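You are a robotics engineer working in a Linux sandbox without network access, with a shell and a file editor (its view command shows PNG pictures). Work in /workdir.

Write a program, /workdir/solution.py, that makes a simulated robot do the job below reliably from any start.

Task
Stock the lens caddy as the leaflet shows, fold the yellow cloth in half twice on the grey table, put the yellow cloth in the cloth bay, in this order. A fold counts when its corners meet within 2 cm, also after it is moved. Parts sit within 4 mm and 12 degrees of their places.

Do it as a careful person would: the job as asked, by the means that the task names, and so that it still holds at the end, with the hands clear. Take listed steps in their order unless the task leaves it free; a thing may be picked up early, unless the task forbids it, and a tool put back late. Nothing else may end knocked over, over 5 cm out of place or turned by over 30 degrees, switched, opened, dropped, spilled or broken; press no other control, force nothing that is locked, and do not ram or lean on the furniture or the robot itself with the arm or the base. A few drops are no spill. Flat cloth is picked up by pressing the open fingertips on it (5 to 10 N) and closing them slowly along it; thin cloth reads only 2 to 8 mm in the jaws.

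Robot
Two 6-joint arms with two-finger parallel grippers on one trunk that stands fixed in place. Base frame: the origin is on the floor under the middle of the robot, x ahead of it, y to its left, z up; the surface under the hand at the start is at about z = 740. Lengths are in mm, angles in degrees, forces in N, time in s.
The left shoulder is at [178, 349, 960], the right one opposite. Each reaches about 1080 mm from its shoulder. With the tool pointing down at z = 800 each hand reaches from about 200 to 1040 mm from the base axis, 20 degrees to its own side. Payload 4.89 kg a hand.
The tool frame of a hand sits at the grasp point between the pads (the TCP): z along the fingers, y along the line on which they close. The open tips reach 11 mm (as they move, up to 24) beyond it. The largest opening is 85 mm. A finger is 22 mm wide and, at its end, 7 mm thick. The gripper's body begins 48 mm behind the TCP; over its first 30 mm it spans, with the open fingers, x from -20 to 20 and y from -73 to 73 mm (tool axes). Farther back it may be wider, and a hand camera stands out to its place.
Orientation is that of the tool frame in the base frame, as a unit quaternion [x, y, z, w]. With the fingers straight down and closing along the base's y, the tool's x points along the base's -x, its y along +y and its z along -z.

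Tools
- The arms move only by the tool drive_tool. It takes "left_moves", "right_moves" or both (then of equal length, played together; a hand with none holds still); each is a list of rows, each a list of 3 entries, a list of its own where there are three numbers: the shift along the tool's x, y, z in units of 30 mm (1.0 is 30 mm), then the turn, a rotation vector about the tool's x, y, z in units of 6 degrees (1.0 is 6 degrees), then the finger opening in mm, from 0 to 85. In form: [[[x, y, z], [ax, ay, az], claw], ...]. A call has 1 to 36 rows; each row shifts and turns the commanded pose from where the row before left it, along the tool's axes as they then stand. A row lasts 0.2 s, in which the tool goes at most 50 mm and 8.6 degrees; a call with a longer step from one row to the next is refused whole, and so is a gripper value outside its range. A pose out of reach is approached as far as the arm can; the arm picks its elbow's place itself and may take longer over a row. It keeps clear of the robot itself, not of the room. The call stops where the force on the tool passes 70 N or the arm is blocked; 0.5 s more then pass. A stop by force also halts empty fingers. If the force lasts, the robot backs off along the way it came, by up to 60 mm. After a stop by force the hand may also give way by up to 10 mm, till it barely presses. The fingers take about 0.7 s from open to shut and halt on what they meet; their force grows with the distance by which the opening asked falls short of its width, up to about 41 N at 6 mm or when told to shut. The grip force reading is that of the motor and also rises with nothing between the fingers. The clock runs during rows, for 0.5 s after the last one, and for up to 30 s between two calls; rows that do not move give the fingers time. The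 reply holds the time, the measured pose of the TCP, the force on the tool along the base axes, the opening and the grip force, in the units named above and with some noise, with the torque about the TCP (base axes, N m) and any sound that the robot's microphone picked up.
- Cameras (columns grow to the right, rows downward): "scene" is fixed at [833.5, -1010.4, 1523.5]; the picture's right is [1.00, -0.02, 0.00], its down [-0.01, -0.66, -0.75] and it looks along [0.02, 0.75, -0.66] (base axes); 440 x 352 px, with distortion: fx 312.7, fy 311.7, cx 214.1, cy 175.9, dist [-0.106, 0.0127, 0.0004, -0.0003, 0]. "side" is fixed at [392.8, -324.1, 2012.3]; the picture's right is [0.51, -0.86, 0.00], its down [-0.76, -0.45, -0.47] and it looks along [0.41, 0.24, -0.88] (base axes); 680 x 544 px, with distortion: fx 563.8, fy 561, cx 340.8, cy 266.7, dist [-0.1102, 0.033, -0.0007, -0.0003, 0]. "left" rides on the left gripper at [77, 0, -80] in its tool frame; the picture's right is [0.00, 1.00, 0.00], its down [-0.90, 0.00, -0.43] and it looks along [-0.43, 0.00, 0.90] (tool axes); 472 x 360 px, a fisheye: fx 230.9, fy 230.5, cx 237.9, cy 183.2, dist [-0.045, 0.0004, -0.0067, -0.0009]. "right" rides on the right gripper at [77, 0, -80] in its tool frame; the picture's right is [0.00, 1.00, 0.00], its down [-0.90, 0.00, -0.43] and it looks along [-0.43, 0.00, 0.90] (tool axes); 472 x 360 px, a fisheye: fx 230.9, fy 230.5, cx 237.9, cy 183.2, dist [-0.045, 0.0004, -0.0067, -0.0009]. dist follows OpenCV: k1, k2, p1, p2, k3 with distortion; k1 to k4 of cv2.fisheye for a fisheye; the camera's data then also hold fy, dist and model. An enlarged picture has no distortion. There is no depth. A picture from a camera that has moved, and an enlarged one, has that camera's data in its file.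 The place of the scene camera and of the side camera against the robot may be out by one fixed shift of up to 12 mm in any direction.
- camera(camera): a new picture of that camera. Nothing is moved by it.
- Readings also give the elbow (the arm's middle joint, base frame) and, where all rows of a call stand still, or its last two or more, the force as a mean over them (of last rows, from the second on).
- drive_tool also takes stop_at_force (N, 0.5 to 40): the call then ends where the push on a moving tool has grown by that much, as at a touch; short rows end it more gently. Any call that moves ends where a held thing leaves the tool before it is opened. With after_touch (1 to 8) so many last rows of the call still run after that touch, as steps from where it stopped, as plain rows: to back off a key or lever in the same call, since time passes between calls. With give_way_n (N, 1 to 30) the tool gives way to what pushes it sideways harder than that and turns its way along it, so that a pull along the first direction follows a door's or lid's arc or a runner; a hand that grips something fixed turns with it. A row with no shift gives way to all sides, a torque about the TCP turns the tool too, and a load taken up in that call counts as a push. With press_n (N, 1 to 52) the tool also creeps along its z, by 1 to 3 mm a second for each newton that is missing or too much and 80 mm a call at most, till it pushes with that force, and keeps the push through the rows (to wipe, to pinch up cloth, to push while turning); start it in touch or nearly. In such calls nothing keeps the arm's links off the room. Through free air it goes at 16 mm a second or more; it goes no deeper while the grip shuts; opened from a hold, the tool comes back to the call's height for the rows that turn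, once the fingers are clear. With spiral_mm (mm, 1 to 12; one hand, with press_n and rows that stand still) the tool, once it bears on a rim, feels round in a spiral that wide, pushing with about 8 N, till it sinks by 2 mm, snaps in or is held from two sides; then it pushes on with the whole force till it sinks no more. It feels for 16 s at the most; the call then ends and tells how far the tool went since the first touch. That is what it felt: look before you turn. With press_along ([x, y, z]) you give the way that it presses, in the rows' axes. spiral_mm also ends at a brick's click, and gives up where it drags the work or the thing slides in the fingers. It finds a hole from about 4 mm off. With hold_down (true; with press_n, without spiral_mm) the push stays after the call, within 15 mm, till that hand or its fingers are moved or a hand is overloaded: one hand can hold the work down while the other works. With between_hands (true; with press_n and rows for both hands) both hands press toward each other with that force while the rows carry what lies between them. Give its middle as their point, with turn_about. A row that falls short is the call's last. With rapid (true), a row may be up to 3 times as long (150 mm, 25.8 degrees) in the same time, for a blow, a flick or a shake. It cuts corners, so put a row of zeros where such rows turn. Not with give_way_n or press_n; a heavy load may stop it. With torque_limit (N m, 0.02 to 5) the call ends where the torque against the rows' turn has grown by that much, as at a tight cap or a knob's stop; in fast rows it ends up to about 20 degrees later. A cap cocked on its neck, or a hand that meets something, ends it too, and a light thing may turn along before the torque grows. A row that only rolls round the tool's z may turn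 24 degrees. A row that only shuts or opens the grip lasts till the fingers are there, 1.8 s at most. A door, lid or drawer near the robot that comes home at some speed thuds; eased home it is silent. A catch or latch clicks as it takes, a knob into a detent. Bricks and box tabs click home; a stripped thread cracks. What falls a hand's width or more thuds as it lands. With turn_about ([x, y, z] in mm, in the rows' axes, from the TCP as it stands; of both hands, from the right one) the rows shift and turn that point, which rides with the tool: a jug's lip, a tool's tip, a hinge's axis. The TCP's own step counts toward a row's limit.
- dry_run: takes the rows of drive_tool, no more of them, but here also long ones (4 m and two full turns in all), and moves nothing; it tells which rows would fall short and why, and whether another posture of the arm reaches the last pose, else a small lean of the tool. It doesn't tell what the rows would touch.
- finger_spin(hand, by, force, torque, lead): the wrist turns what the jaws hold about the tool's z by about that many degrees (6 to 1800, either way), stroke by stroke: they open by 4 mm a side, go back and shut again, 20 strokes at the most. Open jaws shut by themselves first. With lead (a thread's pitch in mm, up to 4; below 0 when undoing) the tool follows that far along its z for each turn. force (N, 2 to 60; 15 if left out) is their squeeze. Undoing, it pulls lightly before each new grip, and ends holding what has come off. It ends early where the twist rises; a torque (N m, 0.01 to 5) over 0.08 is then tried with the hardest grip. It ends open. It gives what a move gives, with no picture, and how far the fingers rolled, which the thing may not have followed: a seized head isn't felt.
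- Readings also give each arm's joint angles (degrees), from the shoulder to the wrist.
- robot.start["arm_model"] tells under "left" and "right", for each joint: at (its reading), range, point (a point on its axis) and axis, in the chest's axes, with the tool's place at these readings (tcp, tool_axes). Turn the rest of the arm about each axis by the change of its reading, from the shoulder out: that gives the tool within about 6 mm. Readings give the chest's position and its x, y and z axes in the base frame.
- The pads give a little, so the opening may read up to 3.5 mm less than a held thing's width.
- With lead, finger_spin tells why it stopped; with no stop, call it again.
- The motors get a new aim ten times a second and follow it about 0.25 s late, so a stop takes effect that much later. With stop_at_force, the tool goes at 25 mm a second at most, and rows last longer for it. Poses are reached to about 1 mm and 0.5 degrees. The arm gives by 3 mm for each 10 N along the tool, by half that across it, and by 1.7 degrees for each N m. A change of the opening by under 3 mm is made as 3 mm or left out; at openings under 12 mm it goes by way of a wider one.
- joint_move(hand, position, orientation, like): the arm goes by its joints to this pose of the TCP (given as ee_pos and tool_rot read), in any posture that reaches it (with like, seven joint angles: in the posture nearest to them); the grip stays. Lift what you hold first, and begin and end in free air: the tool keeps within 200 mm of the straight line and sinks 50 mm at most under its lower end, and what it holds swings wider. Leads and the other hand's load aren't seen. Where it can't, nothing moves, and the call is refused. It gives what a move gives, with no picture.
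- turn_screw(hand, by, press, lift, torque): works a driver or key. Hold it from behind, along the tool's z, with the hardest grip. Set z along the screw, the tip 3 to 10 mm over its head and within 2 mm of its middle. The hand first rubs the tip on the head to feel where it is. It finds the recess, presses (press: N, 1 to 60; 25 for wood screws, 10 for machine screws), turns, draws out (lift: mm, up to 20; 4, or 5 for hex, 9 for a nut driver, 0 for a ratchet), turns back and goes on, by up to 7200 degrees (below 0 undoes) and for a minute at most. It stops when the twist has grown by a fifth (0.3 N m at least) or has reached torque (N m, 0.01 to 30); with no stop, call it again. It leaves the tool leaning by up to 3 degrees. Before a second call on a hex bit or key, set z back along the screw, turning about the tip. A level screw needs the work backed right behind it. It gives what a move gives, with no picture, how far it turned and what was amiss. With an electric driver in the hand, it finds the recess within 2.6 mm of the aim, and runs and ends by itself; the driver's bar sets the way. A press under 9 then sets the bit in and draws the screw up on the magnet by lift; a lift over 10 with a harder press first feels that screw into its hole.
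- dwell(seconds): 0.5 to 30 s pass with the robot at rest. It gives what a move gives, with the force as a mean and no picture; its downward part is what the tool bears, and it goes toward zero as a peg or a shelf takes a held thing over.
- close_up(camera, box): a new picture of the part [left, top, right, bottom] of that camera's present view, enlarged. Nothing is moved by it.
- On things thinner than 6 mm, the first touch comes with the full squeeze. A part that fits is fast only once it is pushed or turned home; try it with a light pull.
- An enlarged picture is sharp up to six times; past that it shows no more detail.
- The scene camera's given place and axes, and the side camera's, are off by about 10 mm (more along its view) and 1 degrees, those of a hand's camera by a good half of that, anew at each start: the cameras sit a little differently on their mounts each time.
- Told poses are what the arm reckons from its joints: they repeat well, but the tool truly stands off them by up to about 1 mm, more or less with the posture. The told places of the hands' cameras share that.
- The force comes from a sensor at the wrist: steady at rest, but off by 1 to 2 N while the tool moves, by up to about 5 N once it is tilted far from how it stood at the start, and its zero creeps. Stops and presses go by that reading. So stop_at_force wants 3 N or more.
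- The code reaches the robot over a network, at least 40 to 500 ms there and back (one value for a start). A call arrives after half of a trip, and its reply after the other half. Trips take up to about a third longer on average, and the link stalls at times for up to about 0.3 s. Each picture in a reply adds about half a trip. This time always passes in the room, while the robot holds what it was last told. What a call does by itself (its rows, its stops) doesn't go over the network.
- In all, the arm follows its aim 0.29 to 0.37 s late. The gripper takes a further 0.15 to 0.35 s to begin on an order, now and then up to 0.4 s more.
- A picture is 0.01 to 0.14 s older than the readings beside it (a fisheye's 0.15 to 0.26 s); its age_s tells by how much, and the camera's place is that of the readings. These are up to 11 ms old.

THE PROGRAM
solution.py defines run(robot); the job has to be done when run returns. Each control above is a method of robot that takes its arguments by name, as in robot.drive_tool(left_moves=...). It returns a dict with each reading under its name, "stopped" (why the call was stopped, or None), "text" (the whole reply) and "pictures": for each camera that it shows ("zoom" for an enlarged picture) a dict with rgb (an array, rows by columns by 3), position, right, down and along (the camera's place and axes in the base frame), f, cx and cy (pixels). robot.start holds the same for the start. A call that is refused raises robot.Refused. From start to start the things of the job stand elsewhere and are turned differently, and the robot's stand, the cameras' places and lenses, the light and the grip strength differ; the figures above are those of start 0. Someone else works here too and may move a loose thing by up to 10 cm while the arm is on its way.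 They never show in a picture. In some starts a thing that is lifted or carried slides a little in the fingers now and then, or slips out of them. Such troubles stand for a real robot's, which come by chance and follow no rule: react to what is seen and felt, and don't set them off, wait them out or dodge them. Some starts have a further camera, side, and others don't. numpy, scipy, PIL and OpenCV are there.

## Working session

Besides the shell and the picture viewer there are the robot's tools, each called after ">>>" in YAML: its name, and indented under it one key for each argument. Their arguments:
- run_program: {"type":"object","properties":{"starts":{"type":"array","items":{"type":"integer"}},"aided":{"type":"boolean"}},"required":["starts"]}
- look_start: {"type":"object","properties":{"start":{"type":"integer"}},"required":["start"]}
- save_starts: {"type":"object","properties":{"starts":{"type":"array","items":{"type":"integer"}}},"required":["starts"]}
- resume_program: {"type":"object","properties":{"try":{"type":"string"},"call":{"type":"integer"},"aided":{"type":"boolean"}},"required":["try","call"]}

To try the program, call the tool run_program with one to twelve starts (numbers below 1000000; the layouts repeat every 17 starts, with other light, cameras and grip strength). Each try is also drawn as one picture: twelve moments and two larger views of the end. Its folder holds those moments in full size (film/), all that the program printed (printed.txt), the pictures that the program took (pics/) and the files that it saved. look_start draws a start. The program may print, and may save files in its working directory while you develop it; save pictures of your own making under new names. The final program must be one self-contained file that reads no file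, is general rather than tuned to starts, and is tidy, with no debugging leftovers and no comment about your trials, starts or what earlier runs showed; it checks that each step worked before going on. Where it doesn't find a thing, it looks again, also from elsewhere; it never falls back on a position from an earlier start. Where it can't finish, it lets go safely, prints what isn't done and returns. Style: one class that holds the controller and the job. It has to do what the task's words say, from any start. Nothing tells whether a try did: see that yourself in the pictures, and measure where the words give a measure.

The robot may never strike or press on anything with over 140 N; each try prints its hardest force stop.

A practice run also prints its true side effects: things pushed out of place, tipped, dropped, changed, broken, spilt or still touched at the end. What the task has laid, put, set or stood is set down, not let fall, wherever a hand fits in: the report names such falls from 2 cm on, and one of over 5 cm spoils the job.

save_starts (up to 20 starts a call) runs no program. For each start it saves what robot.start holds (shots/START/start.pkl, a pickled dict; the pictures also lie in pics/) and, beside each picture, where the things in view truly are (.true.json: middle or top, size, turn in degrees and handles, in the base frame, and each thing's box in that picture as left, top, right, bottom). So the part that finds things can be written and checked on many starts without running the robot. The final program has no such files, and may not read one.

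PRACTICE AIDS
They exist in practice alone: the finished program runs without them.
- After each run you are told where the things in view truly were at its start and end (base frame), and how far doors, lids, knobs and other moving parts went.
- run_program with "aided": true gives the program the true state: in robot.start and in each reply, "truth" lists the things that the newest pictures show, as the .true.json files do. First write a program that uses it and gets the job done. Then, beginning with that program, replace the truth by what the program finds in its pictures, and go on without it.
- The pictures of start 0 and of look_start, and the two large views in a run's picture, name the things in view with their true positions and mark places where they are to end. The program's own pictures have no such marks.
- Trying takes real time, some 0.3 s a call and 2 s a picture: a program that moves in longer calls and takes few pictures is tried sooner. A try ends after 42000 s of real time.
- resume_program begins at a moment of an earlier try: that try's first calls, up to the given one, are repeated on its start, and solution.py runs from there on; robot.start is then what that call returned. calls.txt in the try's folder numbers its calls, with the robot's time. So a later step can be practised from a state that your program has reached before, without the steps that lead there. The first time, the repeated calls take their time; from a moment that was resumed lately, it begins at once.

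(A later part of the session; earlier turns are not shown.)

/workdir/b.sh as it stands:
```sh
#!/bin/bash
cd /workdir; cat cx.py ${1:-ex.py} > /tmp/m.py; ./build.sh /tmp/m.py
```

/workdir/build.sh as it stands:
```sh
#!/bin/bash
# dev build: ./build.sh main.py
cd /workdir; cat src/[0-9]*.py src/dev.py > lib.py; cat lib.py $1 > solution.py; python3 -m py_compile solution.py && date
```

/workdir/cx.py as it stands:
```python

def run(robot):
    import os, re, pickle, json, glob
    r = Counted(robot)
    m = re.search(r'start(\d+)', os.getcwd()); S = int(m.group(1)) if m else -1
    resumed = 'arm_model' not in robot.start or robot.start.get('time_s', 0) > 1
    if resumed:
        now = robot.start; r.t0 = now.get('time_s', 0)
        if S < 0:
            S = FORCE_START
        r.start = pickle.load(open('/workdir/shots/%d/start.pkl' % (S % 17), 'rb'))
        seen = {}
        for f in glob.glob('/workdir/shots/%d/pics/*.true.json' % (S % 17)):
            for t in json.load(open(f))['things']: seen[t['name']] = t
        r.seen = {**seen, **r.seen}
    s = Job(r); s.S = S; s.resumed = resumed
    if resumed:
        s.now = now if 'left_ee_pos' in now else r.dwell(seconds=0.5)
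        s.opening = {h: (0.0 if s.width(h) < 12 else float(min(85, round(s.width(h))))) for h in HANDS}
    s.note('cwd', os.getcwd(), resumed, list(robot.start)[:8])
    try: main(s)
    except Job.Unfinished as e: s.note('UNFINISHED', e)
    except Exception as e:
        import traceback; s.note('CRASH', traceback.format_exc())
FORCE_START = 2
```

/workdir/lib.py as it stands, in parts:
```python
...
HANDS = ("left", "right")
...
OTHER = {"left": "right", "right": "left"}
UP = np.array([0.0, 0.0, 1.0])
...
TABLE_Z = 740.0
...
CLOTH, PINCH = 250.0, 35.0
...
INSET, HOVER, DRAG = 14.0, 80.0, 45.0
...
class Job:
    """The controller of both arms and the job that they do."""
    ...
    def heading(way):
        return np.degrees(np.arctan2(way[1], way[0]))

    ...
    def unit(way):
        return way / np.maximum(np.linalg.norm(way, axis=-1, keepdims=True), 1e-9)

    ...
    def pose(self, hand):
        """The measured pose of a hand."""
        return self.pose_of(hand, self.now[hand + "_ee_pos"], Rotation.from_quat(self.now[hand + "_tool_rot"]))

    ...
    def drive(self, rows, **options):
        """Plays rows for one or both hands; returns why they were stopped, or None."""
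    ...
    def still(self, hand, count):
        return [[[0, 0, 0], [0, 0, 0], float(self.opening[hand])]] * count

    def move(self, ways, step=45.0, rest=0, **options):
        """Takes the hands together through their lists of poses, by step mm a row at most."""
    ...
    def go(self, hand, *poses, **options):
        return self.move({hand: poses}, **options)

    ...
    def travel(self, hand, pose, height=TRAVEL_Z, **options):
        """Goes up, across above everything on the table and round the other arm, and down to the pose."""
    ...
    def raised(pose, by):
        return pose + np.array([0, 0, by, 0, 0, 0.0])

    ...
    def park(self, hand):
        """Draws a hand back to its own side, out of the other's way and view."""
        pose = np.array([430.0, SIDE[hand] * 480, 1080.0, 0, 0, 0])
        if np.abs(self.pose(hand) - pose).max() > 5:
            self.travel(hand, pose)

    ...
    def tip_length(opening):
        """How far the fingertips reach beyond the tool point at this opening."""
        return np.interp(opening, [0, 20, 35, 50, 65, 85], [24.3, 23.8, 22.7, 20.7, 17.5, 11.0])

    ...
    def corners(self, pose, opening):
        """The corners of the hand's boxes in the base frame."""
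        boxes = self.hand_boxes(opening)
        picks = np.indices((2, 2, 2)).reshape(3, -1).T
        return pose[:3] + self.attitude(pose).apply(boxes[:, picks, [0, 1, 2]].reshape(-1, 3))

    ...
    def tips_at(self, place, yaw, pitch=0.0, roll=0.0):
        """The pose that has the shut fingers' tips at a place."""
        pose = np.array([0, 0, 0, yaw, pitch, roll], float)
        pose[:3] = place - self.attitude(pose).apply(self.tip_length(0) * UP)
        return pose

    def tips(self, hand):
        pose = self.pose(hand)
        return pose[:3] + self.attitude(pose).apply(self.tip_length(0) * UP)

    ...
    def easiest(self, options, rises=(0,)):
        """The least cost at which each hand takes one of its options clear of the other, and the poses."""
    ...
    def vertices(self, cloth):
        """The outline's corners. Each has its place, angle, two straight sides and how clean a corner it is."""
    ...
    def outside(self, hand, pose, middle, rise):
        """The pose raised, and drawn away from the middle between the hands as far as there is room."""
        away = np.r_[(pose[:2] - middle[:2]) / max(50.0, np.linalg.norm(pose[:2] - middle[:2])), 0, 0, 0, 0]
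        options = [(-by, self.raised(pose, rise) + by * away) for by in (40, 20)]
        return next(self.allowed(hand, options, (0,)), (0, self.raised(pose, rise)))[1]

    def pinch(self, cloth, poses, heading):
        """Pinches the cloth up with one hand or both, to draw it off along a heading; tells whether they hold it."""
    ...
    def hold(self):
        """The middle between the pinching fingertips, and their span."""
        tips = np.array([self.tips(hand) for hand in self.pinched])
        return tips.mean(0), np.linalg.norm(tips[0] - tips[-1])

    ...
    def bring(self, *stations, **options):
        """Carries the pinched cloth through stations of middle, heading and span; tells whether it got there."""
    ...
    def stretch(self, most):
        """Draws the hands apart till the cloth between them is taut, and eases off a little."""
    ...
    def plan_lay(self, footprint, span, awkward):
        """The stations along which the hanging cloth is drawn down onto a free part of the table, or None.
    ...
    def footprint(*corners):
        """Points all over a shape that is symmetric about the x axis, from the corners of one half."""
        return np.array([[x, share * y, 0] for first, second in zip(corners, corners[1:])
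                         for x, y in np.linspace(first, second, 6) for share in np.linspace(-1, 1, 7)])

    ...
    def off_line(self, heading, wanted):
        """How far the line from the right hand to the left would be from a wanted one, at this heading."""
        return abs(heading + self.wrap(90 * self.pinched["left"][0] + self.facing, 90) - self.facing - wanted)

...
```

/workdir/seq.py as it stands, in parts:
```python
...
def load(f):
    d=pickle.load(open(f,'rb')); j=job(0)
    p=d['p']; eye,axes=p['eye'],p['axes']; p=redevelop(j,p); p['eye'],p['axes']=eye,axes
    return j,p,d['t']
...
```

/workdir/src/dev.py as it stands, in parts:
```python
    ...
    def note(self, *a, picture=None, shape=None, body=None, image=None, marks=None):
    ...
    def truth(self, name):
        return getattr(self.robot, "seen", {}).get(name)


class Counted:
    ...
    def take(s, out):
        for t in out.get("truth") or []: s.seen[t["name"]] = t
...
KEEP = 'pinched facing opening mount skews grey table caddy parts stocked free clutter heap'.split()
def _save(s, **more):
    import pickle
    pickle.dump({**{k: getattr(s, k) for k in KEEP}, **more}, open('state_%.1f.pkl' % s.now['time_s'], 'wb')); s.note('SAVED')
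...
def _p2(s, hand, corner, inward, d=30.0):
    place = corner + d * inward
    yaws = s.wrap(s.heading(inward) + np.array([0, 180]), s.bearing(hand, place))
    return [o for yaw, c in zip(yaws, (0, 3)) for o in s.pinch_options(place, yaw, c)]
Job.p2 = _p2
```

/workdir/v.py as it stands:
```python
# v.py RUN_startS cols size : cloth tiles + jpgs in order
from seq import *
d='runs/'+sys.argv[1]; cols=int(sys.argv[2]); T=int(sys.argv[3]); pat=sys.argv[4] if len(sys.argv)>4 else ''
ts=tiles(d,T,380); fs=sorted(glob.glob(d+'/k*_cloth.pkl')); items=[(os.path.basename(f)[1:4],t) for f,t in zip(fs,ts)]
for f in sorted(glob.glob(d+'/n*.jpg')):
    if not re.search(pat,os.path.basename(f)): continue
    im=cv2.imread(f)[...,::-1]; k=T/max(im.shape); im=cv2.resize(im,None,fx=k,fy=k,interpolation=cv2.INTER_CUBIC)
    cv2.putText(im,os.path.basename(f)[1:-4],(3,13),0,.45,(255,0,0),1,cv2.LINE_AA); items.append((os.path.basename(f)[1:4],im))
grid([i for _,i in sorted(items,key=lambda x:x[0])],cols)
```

View /tmp/a.png

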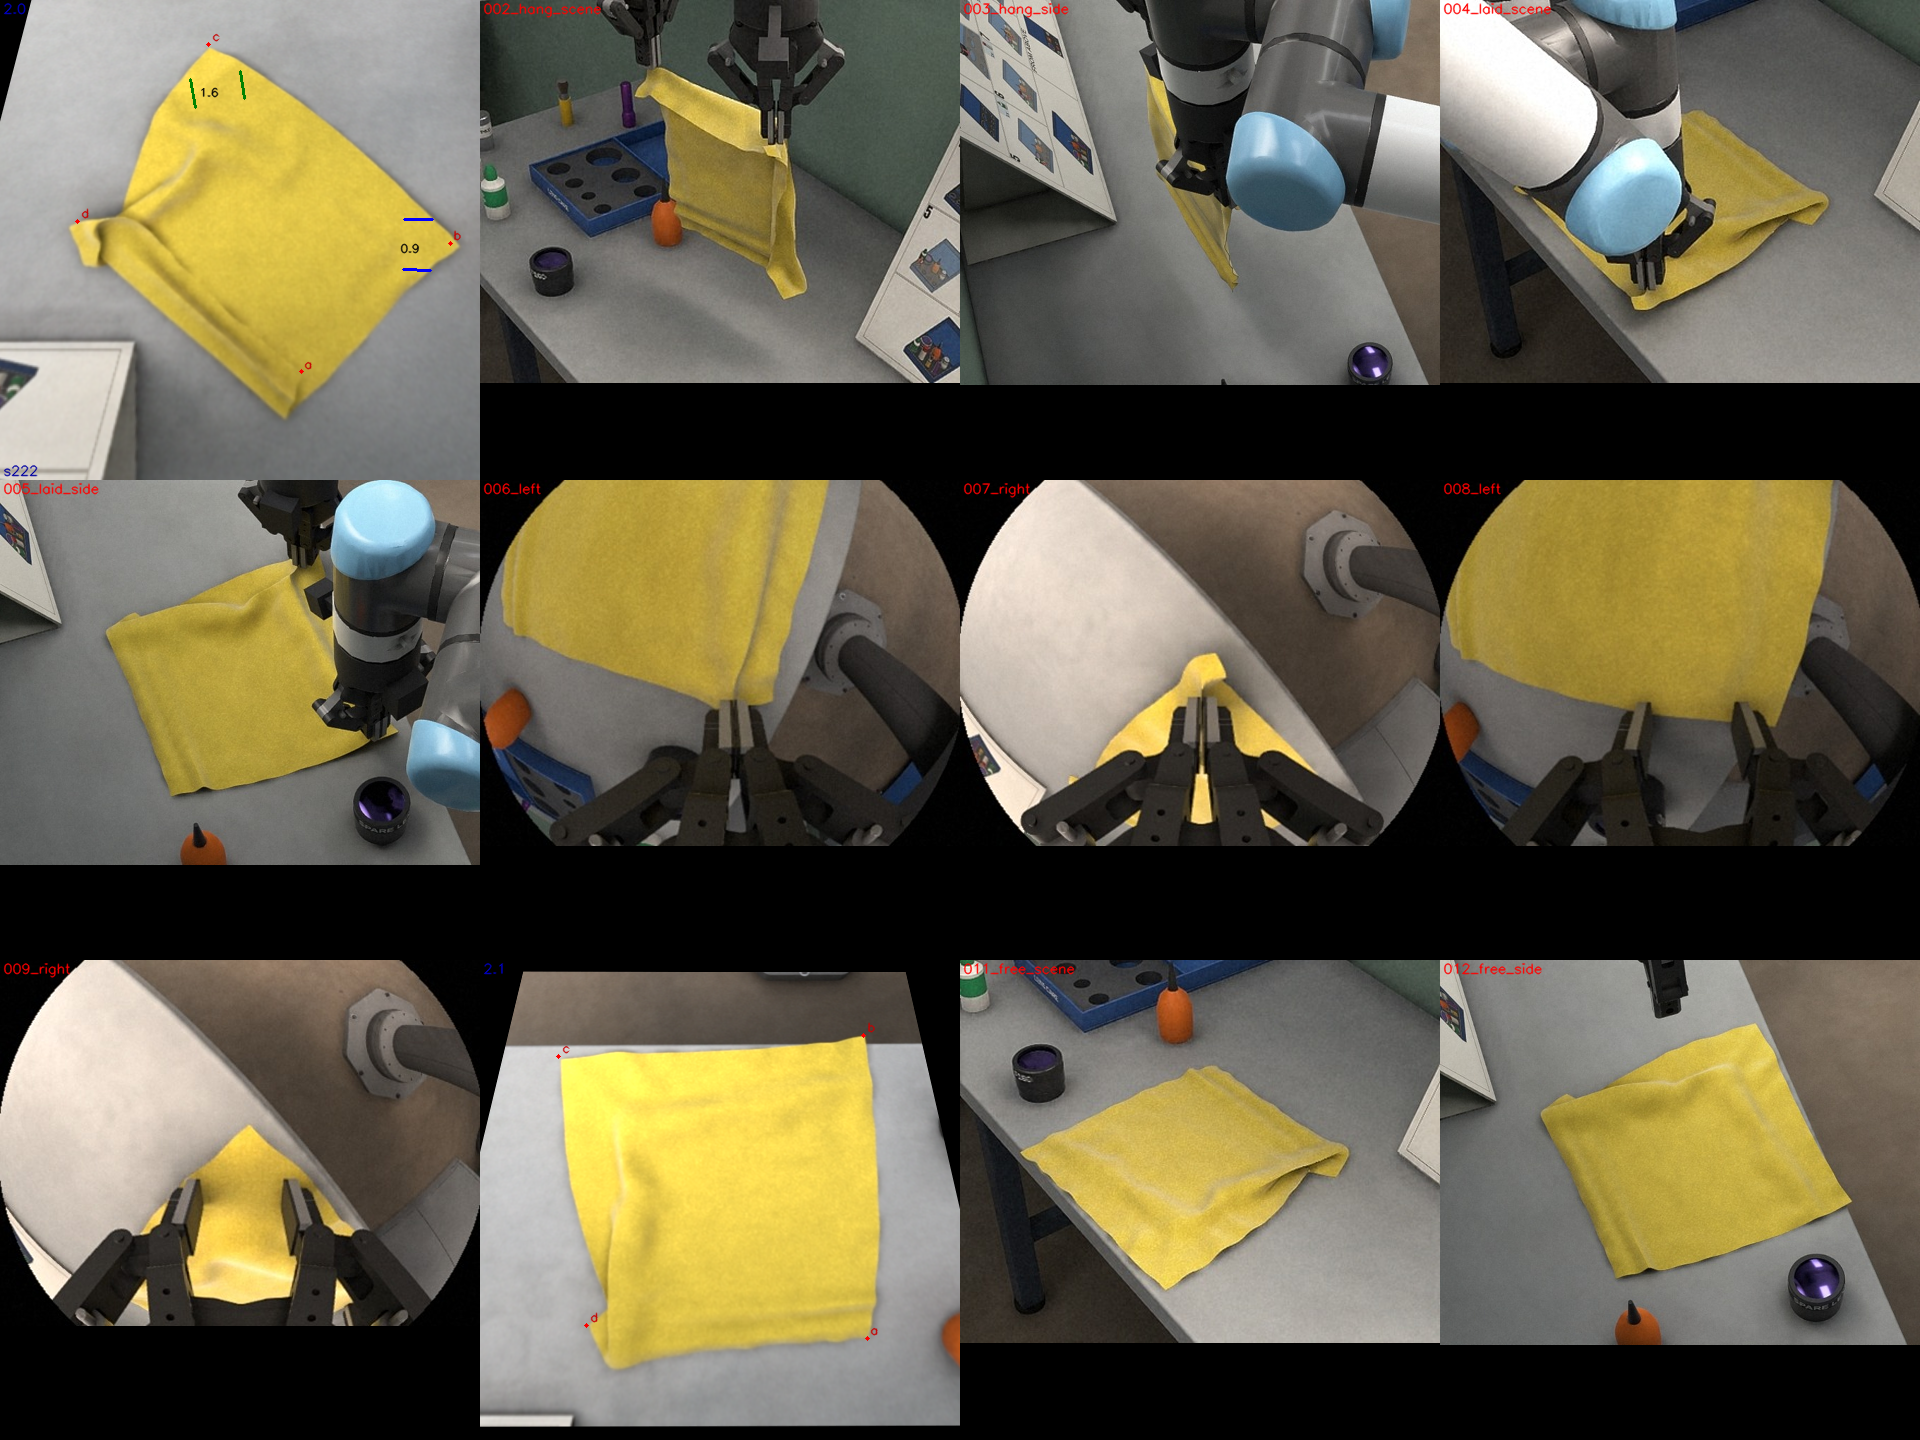

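```bash
cd /workdir
cat >> src/dev.py <<'EOF'
def _rev(s, to=44, force=4, touch=None):
    hands = list(s.pinched)
    s.move({h: [s.raised(s.pose(h), TABLE_Z + (touch or 4) - s.tips(h)[2])] for h in hands}, step=5.0, stop_at_force=4)
    rows = [[[0, 0, 0], [0, 0, 0], float(o)] for o in np.r_[0, 0, 0, np.arange(12, to + 1, 4), to]]
    s.opening.update({h: float(to) for h in hands})
    s.drive({h: rows for h in hands}, press_n=force); s.cl('opened')
    s.note('released at', *[s.pose(h) for h in hands])
    middle = s.hold()[0]; s.pinched = {}
    s.move({h: [s.raised(s.pose(h), 30)] for h in hands}, step=10.0)
    s.move({h: [s.outside(h, s.pose(h), middle, 50)] for h in hands}, step=25.0)
def _take(s, cloth, corners, inwards, d=(35, 35)):
    best = None
    for order in ((0, 1), (1, 0)):
        if corners[order[0]][1] - corners[order[1]][1] < -60: continue
        cost, poses = s.easiest({h: s.p2(h, corners[i], inwards[i], d[i]) for h, i in zip(HANDS, order)}, (0, HOVER))
        if best is None or cost < best[0]: best = cost, poses
    cost, poses = best; s.note('take', cost, *(poses or {}).values())
    line = s.unit(poses['left'][:2] - poses['right'][:2]); way = np.mean(corners, 0) - cloth['middle'][:2]
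    s.pinch(cloth, poses, s.heading(way - (way @ line) * line))
def _up(s, cloth, z=1.2 * CLOTH):
    middle, span = s.hold(); heading = s.facing
    over = np.r_[(middle[:2] + cloth["middle"][:2]) / 2, TABLE_Z + z]
    square = min(heading + np.arange(-180, 181, 5), key=lambda heading: s.off_line(heading, 90))
    s.bring((over - 100 * UP, heading, span), (over, square, span), step=30.0, rest=3); s.cl('up')
Job.rev, Job.take, Job.up = _rev, _take, _up
EOF
sed -i 's/for yaw, c in zip(yaws, (0, 3))/for yaw, c in zip(yaws, (0, 12))/' src/dev.py
cat > e4.py <<'EOF'
def main(s):
    s.load(); s.unshifted = lambda *a: True
    cloth, q = s.view('0')
    V = s.vertices(cloth); s.note([(v['place'].round(), round(v['angle']), round(v['clean'], 2)) for v in V])
    a = q[0, :2]; d = np.array([738., -305.])
    s.take(cloth, [a, d], [s.unit(np.array([-1., -1])), s.unit(np.array([-1., 1]))], (35, 28))
    s.up(cloth); s.stretch(1.3 * CLOTH); s.cl('stretched'); s.shot('hang', s.hold()[0] - 120 * UP, 420, ('scene',))
    st = s.plan_lay(s.footprint((25, 130), (-235, 130), (-290, 20)), s.hold()[1], lambda heading: s.off_line(heading, 90) / 3)
    s.bring(st[0], step=30.0, rest=6)
    s.bring(st[1], (st[3][0] + 14 * UP, *st[3][1:]), step=22.0, rest=2); s.cl('laid')
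    s.rev()
    s.view('1'); s.now = s.robot.dwell(seconds=0.5); s.save()
EOF
./b.sh e4.py; tail -3 runs/020_start2/calls.txt
```

```text
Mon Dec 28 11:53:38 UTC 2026
206 471.6 s close_up
207 471.8 s close_up
208 471.9 s close_up
```

```bash
cd /workdir && cat > at.sh <<'EOF'
#!/bin/bash
for f in runs/$1/state_*.pkl; do t=${f##*state_}; t=${t%.pkl}; echo "$t: $(grep " $t s" runs/$1/calls.txt | tr '\n' ';')"; done
EOF
chmod +x at.sh; ./at.sh 020_start2; tail -8 runs/020_start2/calls.txt; sed -i "s/^def _save(s, \*\*more):/def _save(s, **more):\n    s.now = s.robot.dwell(seconds=0.5)/" src/dev.py; sed -i 's/s.now = s.robot.dwell(seconds=0.5); s.save()/s.save()/' e4.py; ./b.sh e4.py
```

```text
443.9: 187 443.9 s drive_tool;188 443.9 s close_up;
455.9: 195 455.9 s dwell;
471.3: 204 471.3 s drive_tool;
201 461.7 s camera
202 463.7 s drive_tool
203 468.0 s drive_tool
204 471.3 s drive_tool
205 471.4 s camera
206 471.6 s close_up
207 471.8 s close_up
208 471.9 s close_up
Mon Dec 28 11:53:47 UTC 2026
```

>>> resume_program:
  try: "020_start2"
  call: 204
  aided: true

```text
start 2: the program ran to its end; ended at 536 s after 25 calls; force stops 0; side effects: none; picture: runs/021_start2/film.png
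truly, at the start (base frame, mm): lens caddy middle [814.0, 152.0, 754.0], turned -91.0 degrees; spare lens middle [566.0, 1.0, 761.0], turned -147.0 degrees; air blower middle [735.0, -4.0, 789.0], turned 119.0 degrees; wipes tin middle [647.0, 381.0, 768.0], turned -11.0 degrees; lens fluid bottle middle [581.0, 194.0, 780.0], turned -120.0 degrees; swab tube middle [595.0, 300.0, 778.0], turned -64.0 degrees; lens brush middle [785.0, 368.0, 778.0], turned -169.0 degrees; inspection torch middle [861.0, 303.0, 777.0], turned -105.0 degrees; yellow cloth middle [665.0, -258.0, 756.0], its own corners [[654.0, -147.0, 743.0], [656.0, -233.0, 741.0], [717.0, -368.0, 743.0], [676.0, -225.0, 764.0]], 25% lying open; grey table top [749.0, -155.0, 740.0], turned -90.0 degrees; cloth bay top [883.0, 150.0, 744.0], turned -91.0 degrees; leaflet middle [893.0, -525.0, 873.0], turned -90.0 degrees
truly, at the end (base frame, mm): lens caddy middle [814.0, 152.0, 754.0], turned -91.0 degrees; spare lens middle [566.0, 1.0, 761.0], turned -147.0 degrees; air blower middle [735.0, -4.0, 789.0], turned 119.0 degrees; wipes tin middle [647.0, 381.0, 768.0], turned -11.0 degrees; lens fluid bottle middle [581.0, 194.0, 780.0], turned -120.0 degrees; swab tube middle [595.0, 300.0, 778.0], turned -64.0 degrees; lens brush middle [785.0, 368.0, 778.0], turned -169.0 degrees; inspection torch middle [861.0, 303.0, 777.0], turned -105.0 degrees; yellow cloth middle [720.0, -214.0, 746.0], its own corners [[875.0, -149.0, 751.0], [661.0, -60.0, 744.0], [568.0, -288.0, 741.0], [756.0, -337.0, 748.0]], 80% lying open; grey table top [749.0, -155.0, 740.0], turned -90.0 degrees; cloth bay top [883.0, 150.0, 744.0], turned -91.0 degrees; leaflet middle [893.0, -525.0, 873.0], turned -90.0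 degrees
```

```bash
cd /workdir; cat runs/021_start2/log.txt | cut -c1-220; python3 v.py 021_start2 3 520; ./at.sh 021_start2
```

```text
    0  471.3 c0  cwd /workdir/runs/021_start2 True ['stopped', 'text', 'time_s', 'left_ee_pos', 'left_tool_rot', 'left_force', 'left_mean force', 'left_moment']
    0  471.3 c0  LOADED /workdir/runs/020_start2/state_471.3.pkl
    5  473.1 c3  CL STATE 0 [[737, -81, 741], [497, -84, 745], [514, -325, 741], [727, -303, 741]] 758.00 0.87 sides [222.0,240.0,242.0,214.0] diag [331.0,318.0]
    5  473.1 c3  [(array([ 517., -321.]), 95, np.float64(0.9)), (array([ 728., -299.]), 132, np.float64(0.01)), (array([ 759., -281.]), 86, np.float64(0.73)), (array([734., -81.]), 101, np.float64(0.43)), (array([498., -
    5  473.1 c3  take 0.00 [712.3,-105.7,764.2,-135.0,0.0,0.0] [718.2,-285.2,764.2,135.0,0.0,0.0]
   86  497.2 c9  pinched left [712.7,-107.2,765.1,-135.2,0.0,0.1] [0.4,-1.5,0.9] 1.90 right [718.6,-283.9,765.2,135.1,-0.1,-0.6] [0.4,1.3,1.0] 5.30
  116  502.8 c11  CL up [[685, -84, 1059], [648, -110, 841], [677, -332, 880], [662, -290, 1038]] 1059.00 0.19 sides [208.0,223.0,227.0,164.0] diag [306.0,267.0]
  122  504.1 c12  stop stopped in row 4 (right hand): the force on the tool changed by as much as was asked; the commanded pose now l
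  122  504.1 c12  stretched 184.88 [-0.2, -1.4, -0.5] [-0.3, 2.1, -0.9] 1.90 1.60
  128  505.4 c13  CL stretched [[685, -85, 1059], [647, -109, 841], [677, -331, 879], [662, -290, 1037]] 1059.00 0.19 sides [207.0,223.0,227.0,164.0] diag [305.0,267.0]
  130  505.4 c14 n002 hang_scene
  130  505.4 c14  lay plan 37.26 (array([ 795., -248.,  746.]), np.float64(-29.99999999999999), np.float64(178.81114619363817))
  182  515.8 c16  CL laid [[857, -161, 786], [665, -60, 746], [575, -285, 741], [738, -330, 759]] 786.00 0.72 sides [208.0,221.0,242.0,170.0] diag [311.0,280.0]
  208  521.6 c18  CL opened [[874, -149, 753], [661, -60, 744], [568, -288, 741], [763, -336, 748]] 766.00 0.80 sides [218.0,231.0,246.0,201.0] diag [336.0,294.0]
  208  521.6 c18  released at [831.8,-168.5,767.1,-167.1,-16.0,7.6] [750.2,-327.2,764.4,102.8,0.1,-0.2]
  228  534.7 c24  CL STATE 1 [[875, -149, 751], [661, -60, 744], [568, -288, 741], [756, -337, 748]] 767.00 0.80 sides [223.0,232.0,246.0,194.0] diag [337.0,293.0]
  230  536.1 c25  SAVED
536.1: 229 536.1 s dwell;
```

View /tmp/a.png

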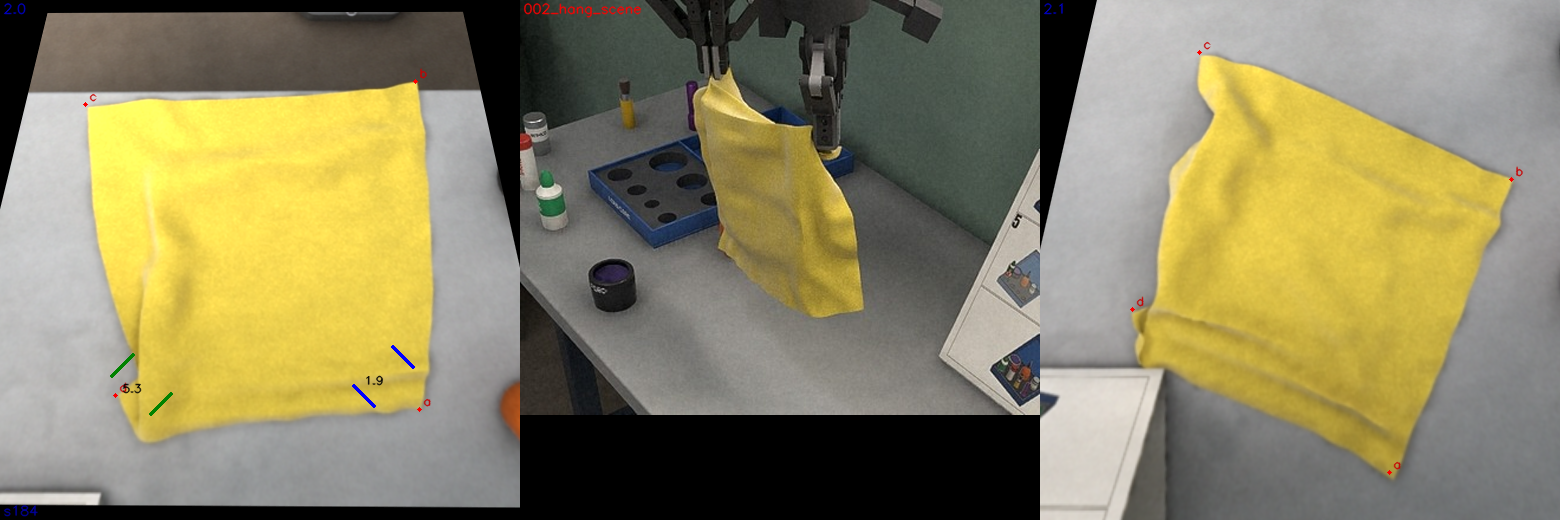

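```bash
cd /workdir && cat >> src/dev.py <<'EOF'
def _pin(s, hand, xy, yaw=0, force=10, opening=0.0, pitch=0):
    s.opening[hand] = opening
    pose = s.tips_at(np.r_[xy, TABLE_Z], yaw, pitch)
    s.travel(hand, s.raised(pose, 25)); s.go(hand, s.raised(pose, 1), step=6.0, stop_at_force=4)
    s.drive({hand: s.still(hand, 3)}, press_n=force, hold_down=True)
def _wipe(s, hand, a, b, yaw, force=2.5, opening=0.0, step=8.0, pitch=0):
    s.opening[hand] = opening
    pose = s.tips_at(np.r_[a, TABLE_Z], yaw, pitch); pose[2] += s.tip_length(opening) - s.tip_length(0)
    s.travel(hand, s.raised(pose, 25), height=830); s.go(hand, s.raised(pose, 1), step=6.0, stop_at_force=3)
    here = s.pose(hand)
    s.go(hand, here + np.r_[np.subtract(b, a), 0, 0, 0, 0], step=step, press_n=force)
    s.note('wiped', here, s.pose(hand), s.now[hand + '_force'], s.now[OTHER[hand] + '_force'])
    s.go(hand, s.raised(s.pose(hand), 40), step=15.0)
Job.pin, Job.wipe = _pin, _wipe
EOF
cat > e5.py <<'EOF'
def main(s):
    s.load(); s.unshifted = lambda *a: True
    s.park('right')
    s.pin('left', [630, -130], -60)
    c = s.truth('yellow cloth')['centre']
    s.cl('pinned'); s.shot('pinned', c, 380, ('scene',))
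    for a, b in (([640, -250], [650, -345]), ([690, -245], [720, -340]), ([715, -240], [775, -300])):
        s.wipe('right', a, b, 90)
        s.cl('wiped'); s.shot('wiped', c, 380, ('scene',))
    s.go('left', s.raised(s.pose('left'), 50), step=15.)
    s.view('1'); s.save()
EOF
./b.sh e5.py
```

```text
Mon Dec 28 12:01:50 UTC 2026
```

>>> resume_program:
  try: "020_start2"
  call: 204
  aided: true

```text
start 2: the program ran to its end; ended at 525 s after 26 calls; force stops 0; side effects: none; picture: runs/022_start2/film.png
truly, at the start (base frame, mm): lens caddy middle [814.0, 152.0, 754.0], turned -91.0 degrees; spare lens middle [566.0, 1.0, 761.0], turned -147.0 degrees; air blower middle [735.0, -4.0, 789.0], turned 119.0 degrees; wipes tin middle [647.0, 381.0, 768.0], turned -11.0 degrees; lens fluid bottle middle [581.0, 194.0, 780.0], turned -120.0 degrees; swab tube middle [595.0, 300.0, 778.0], turned -64.0 degrees; lens brush middle [785.0, 368.0, 778.0], turned -169.0 degrees; inspection torch middle [861.0, 303.0, 777.0], turned -105.0 degrees; yellow cloth middle [665.0, -258.0, 756.0], its own corners [[654.0, -147.0, 743.0], [656.0, -233.0, 741.0], [717.0, -368.0, 743.0], [676.0, -225.0, 764.0]], 25% lying open; grey table top [749.0, -155.0, 740.0], turned -90.0 degrees; cloth bay top [883.0, 150.0, 744.0], turned -91.0 degrees; leaflet middle [893.0, -525.0, 873.0], turned -90.0 degrees
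truly, at the end (base frame, mm): lens caddy middle [814.0, 152.0, 754.0], turned -91.0 degrees; spare lens middle [566.0, 1.0, 761.0], turned -147.0 degrees; air blower middle [735.0, -4.0, 789.0], turned 119.0 degrees; wipes tin middle [647.0, 381.0, 768.0], turned -11.0 degrees; lens fluid bottle middle [581.0, 194.0, 780.0], turned -120.0 degrees; swab tube middle [595.0, 300.0, 778.0], turned -64.0 degrees; lens brush middle [785.0, 368.0, 778.0], turned -169.0 degrees; inspection torch middle [861.0, 303.0, 777.0], turned -105.0 degrees; yellow cloth middle [630.0, -197.0, 745.0], its own corners [[712.0, -54.0, 741.0], [512.0, -99.0, 744.0], [544.0, -347.0, 741.0], [645.0, -272.0, 745.0]], 72% lying open; grey table top [749.0, -155.0, 740.0], turned -90.0 degrees; cloth bay top [883.0, 150.0, 744.0], turned -91.0 degrees
```

```bash
cd /workdir; cat runs/022_start2/log.txt | cut -c1-220; python3 v.py 022_start2 3 520; ./at.sh 022_start2
```

```text
    0  471.3 c0  cwd /workdir/runs/022_start2 True ['stopped', 'text', 'time_s', 'left_ee_pos', 'left_tool_rot', 'left_force', 'left_mean force', 'left_moment']
    0  471.3 c0  LOADED /workdir/runs/020_start2/state_471.3.pkl
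   22  482.5 c4  CL pinned [[737, -81, 741], [497, -83, 745], [514, -325, 741], [727, -303, 741]] 758.00 0.87 sides [222.0,240.0,243.0,214.0] diag [331.0,318.0]
   24  482.5 c5 n001 pinned_scene
   89  493.0 c8  wiped [640.6,-250.4,765.6,89.8,0.0,-0.2] [650.5,-345.9,763.6,89.8,0.1,-0.1] [0.1, -0.4, 0.0] [-1.1, -0.7, 10.0]
   96  494.3 c9  CL wiped [[733, -90, 741], [498, -93, 745], [525, -337, 741], [711, -305, 741]] 760.00 0.83 sides [216.0,235.0,246.0,189.0] diag [323.0,301.0]
   97  494.3 c10 n002 wiped_scene
  137  502.6 c13  wiped [690.1,-245.6,765.0,89.8,0.0,-0.2] [718.8,-336.0,765.8,89.9,0.6,0.2] [-4.3, 10.9, 4.6] [2.0, -7.8, 10.4]
  145  503.9 c14  CL wiped [[708, -55, 742], [515, -98, 745], [544, -347, 741], [644, -272, 744]] 765.00 0.71 sides [226.0,198.0,251.0,125.0] diag [335.0,217.0]
  146  503.9 c15 n003 wiped_scene
  181  512.0 c18  wiped [715.7,-241.2,765.5,90.2,-0.2,0.2] [774.7,-301.1,763.5,90.2,-0.2,-0.1] [-1.9, 1.2, 1.8] [0.3, 0.5, 9.4]
  186  513.3 c19  CL wiped [[708, -55, 741], [515, -98, 744], [544, -347, 741], [645, -272, 745]] 765.00 0.71 sides [226.0,198.0,251.0,126.0] diag [335.0,217.0]
  187  513.3 c20 n004 wiped_scene
  205  523.8 c25  CL STATE 1 [[712, -54, 741], [512, -99, 744], [544, -347, 741], [645, -272, 745]] 766.00 0.72 sides [228.0,205.0,250.0,126.0] diag [338.0,218.0]
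  207  525.2 c26  SAVED
525.2: 230 525.2 s dwell;
```

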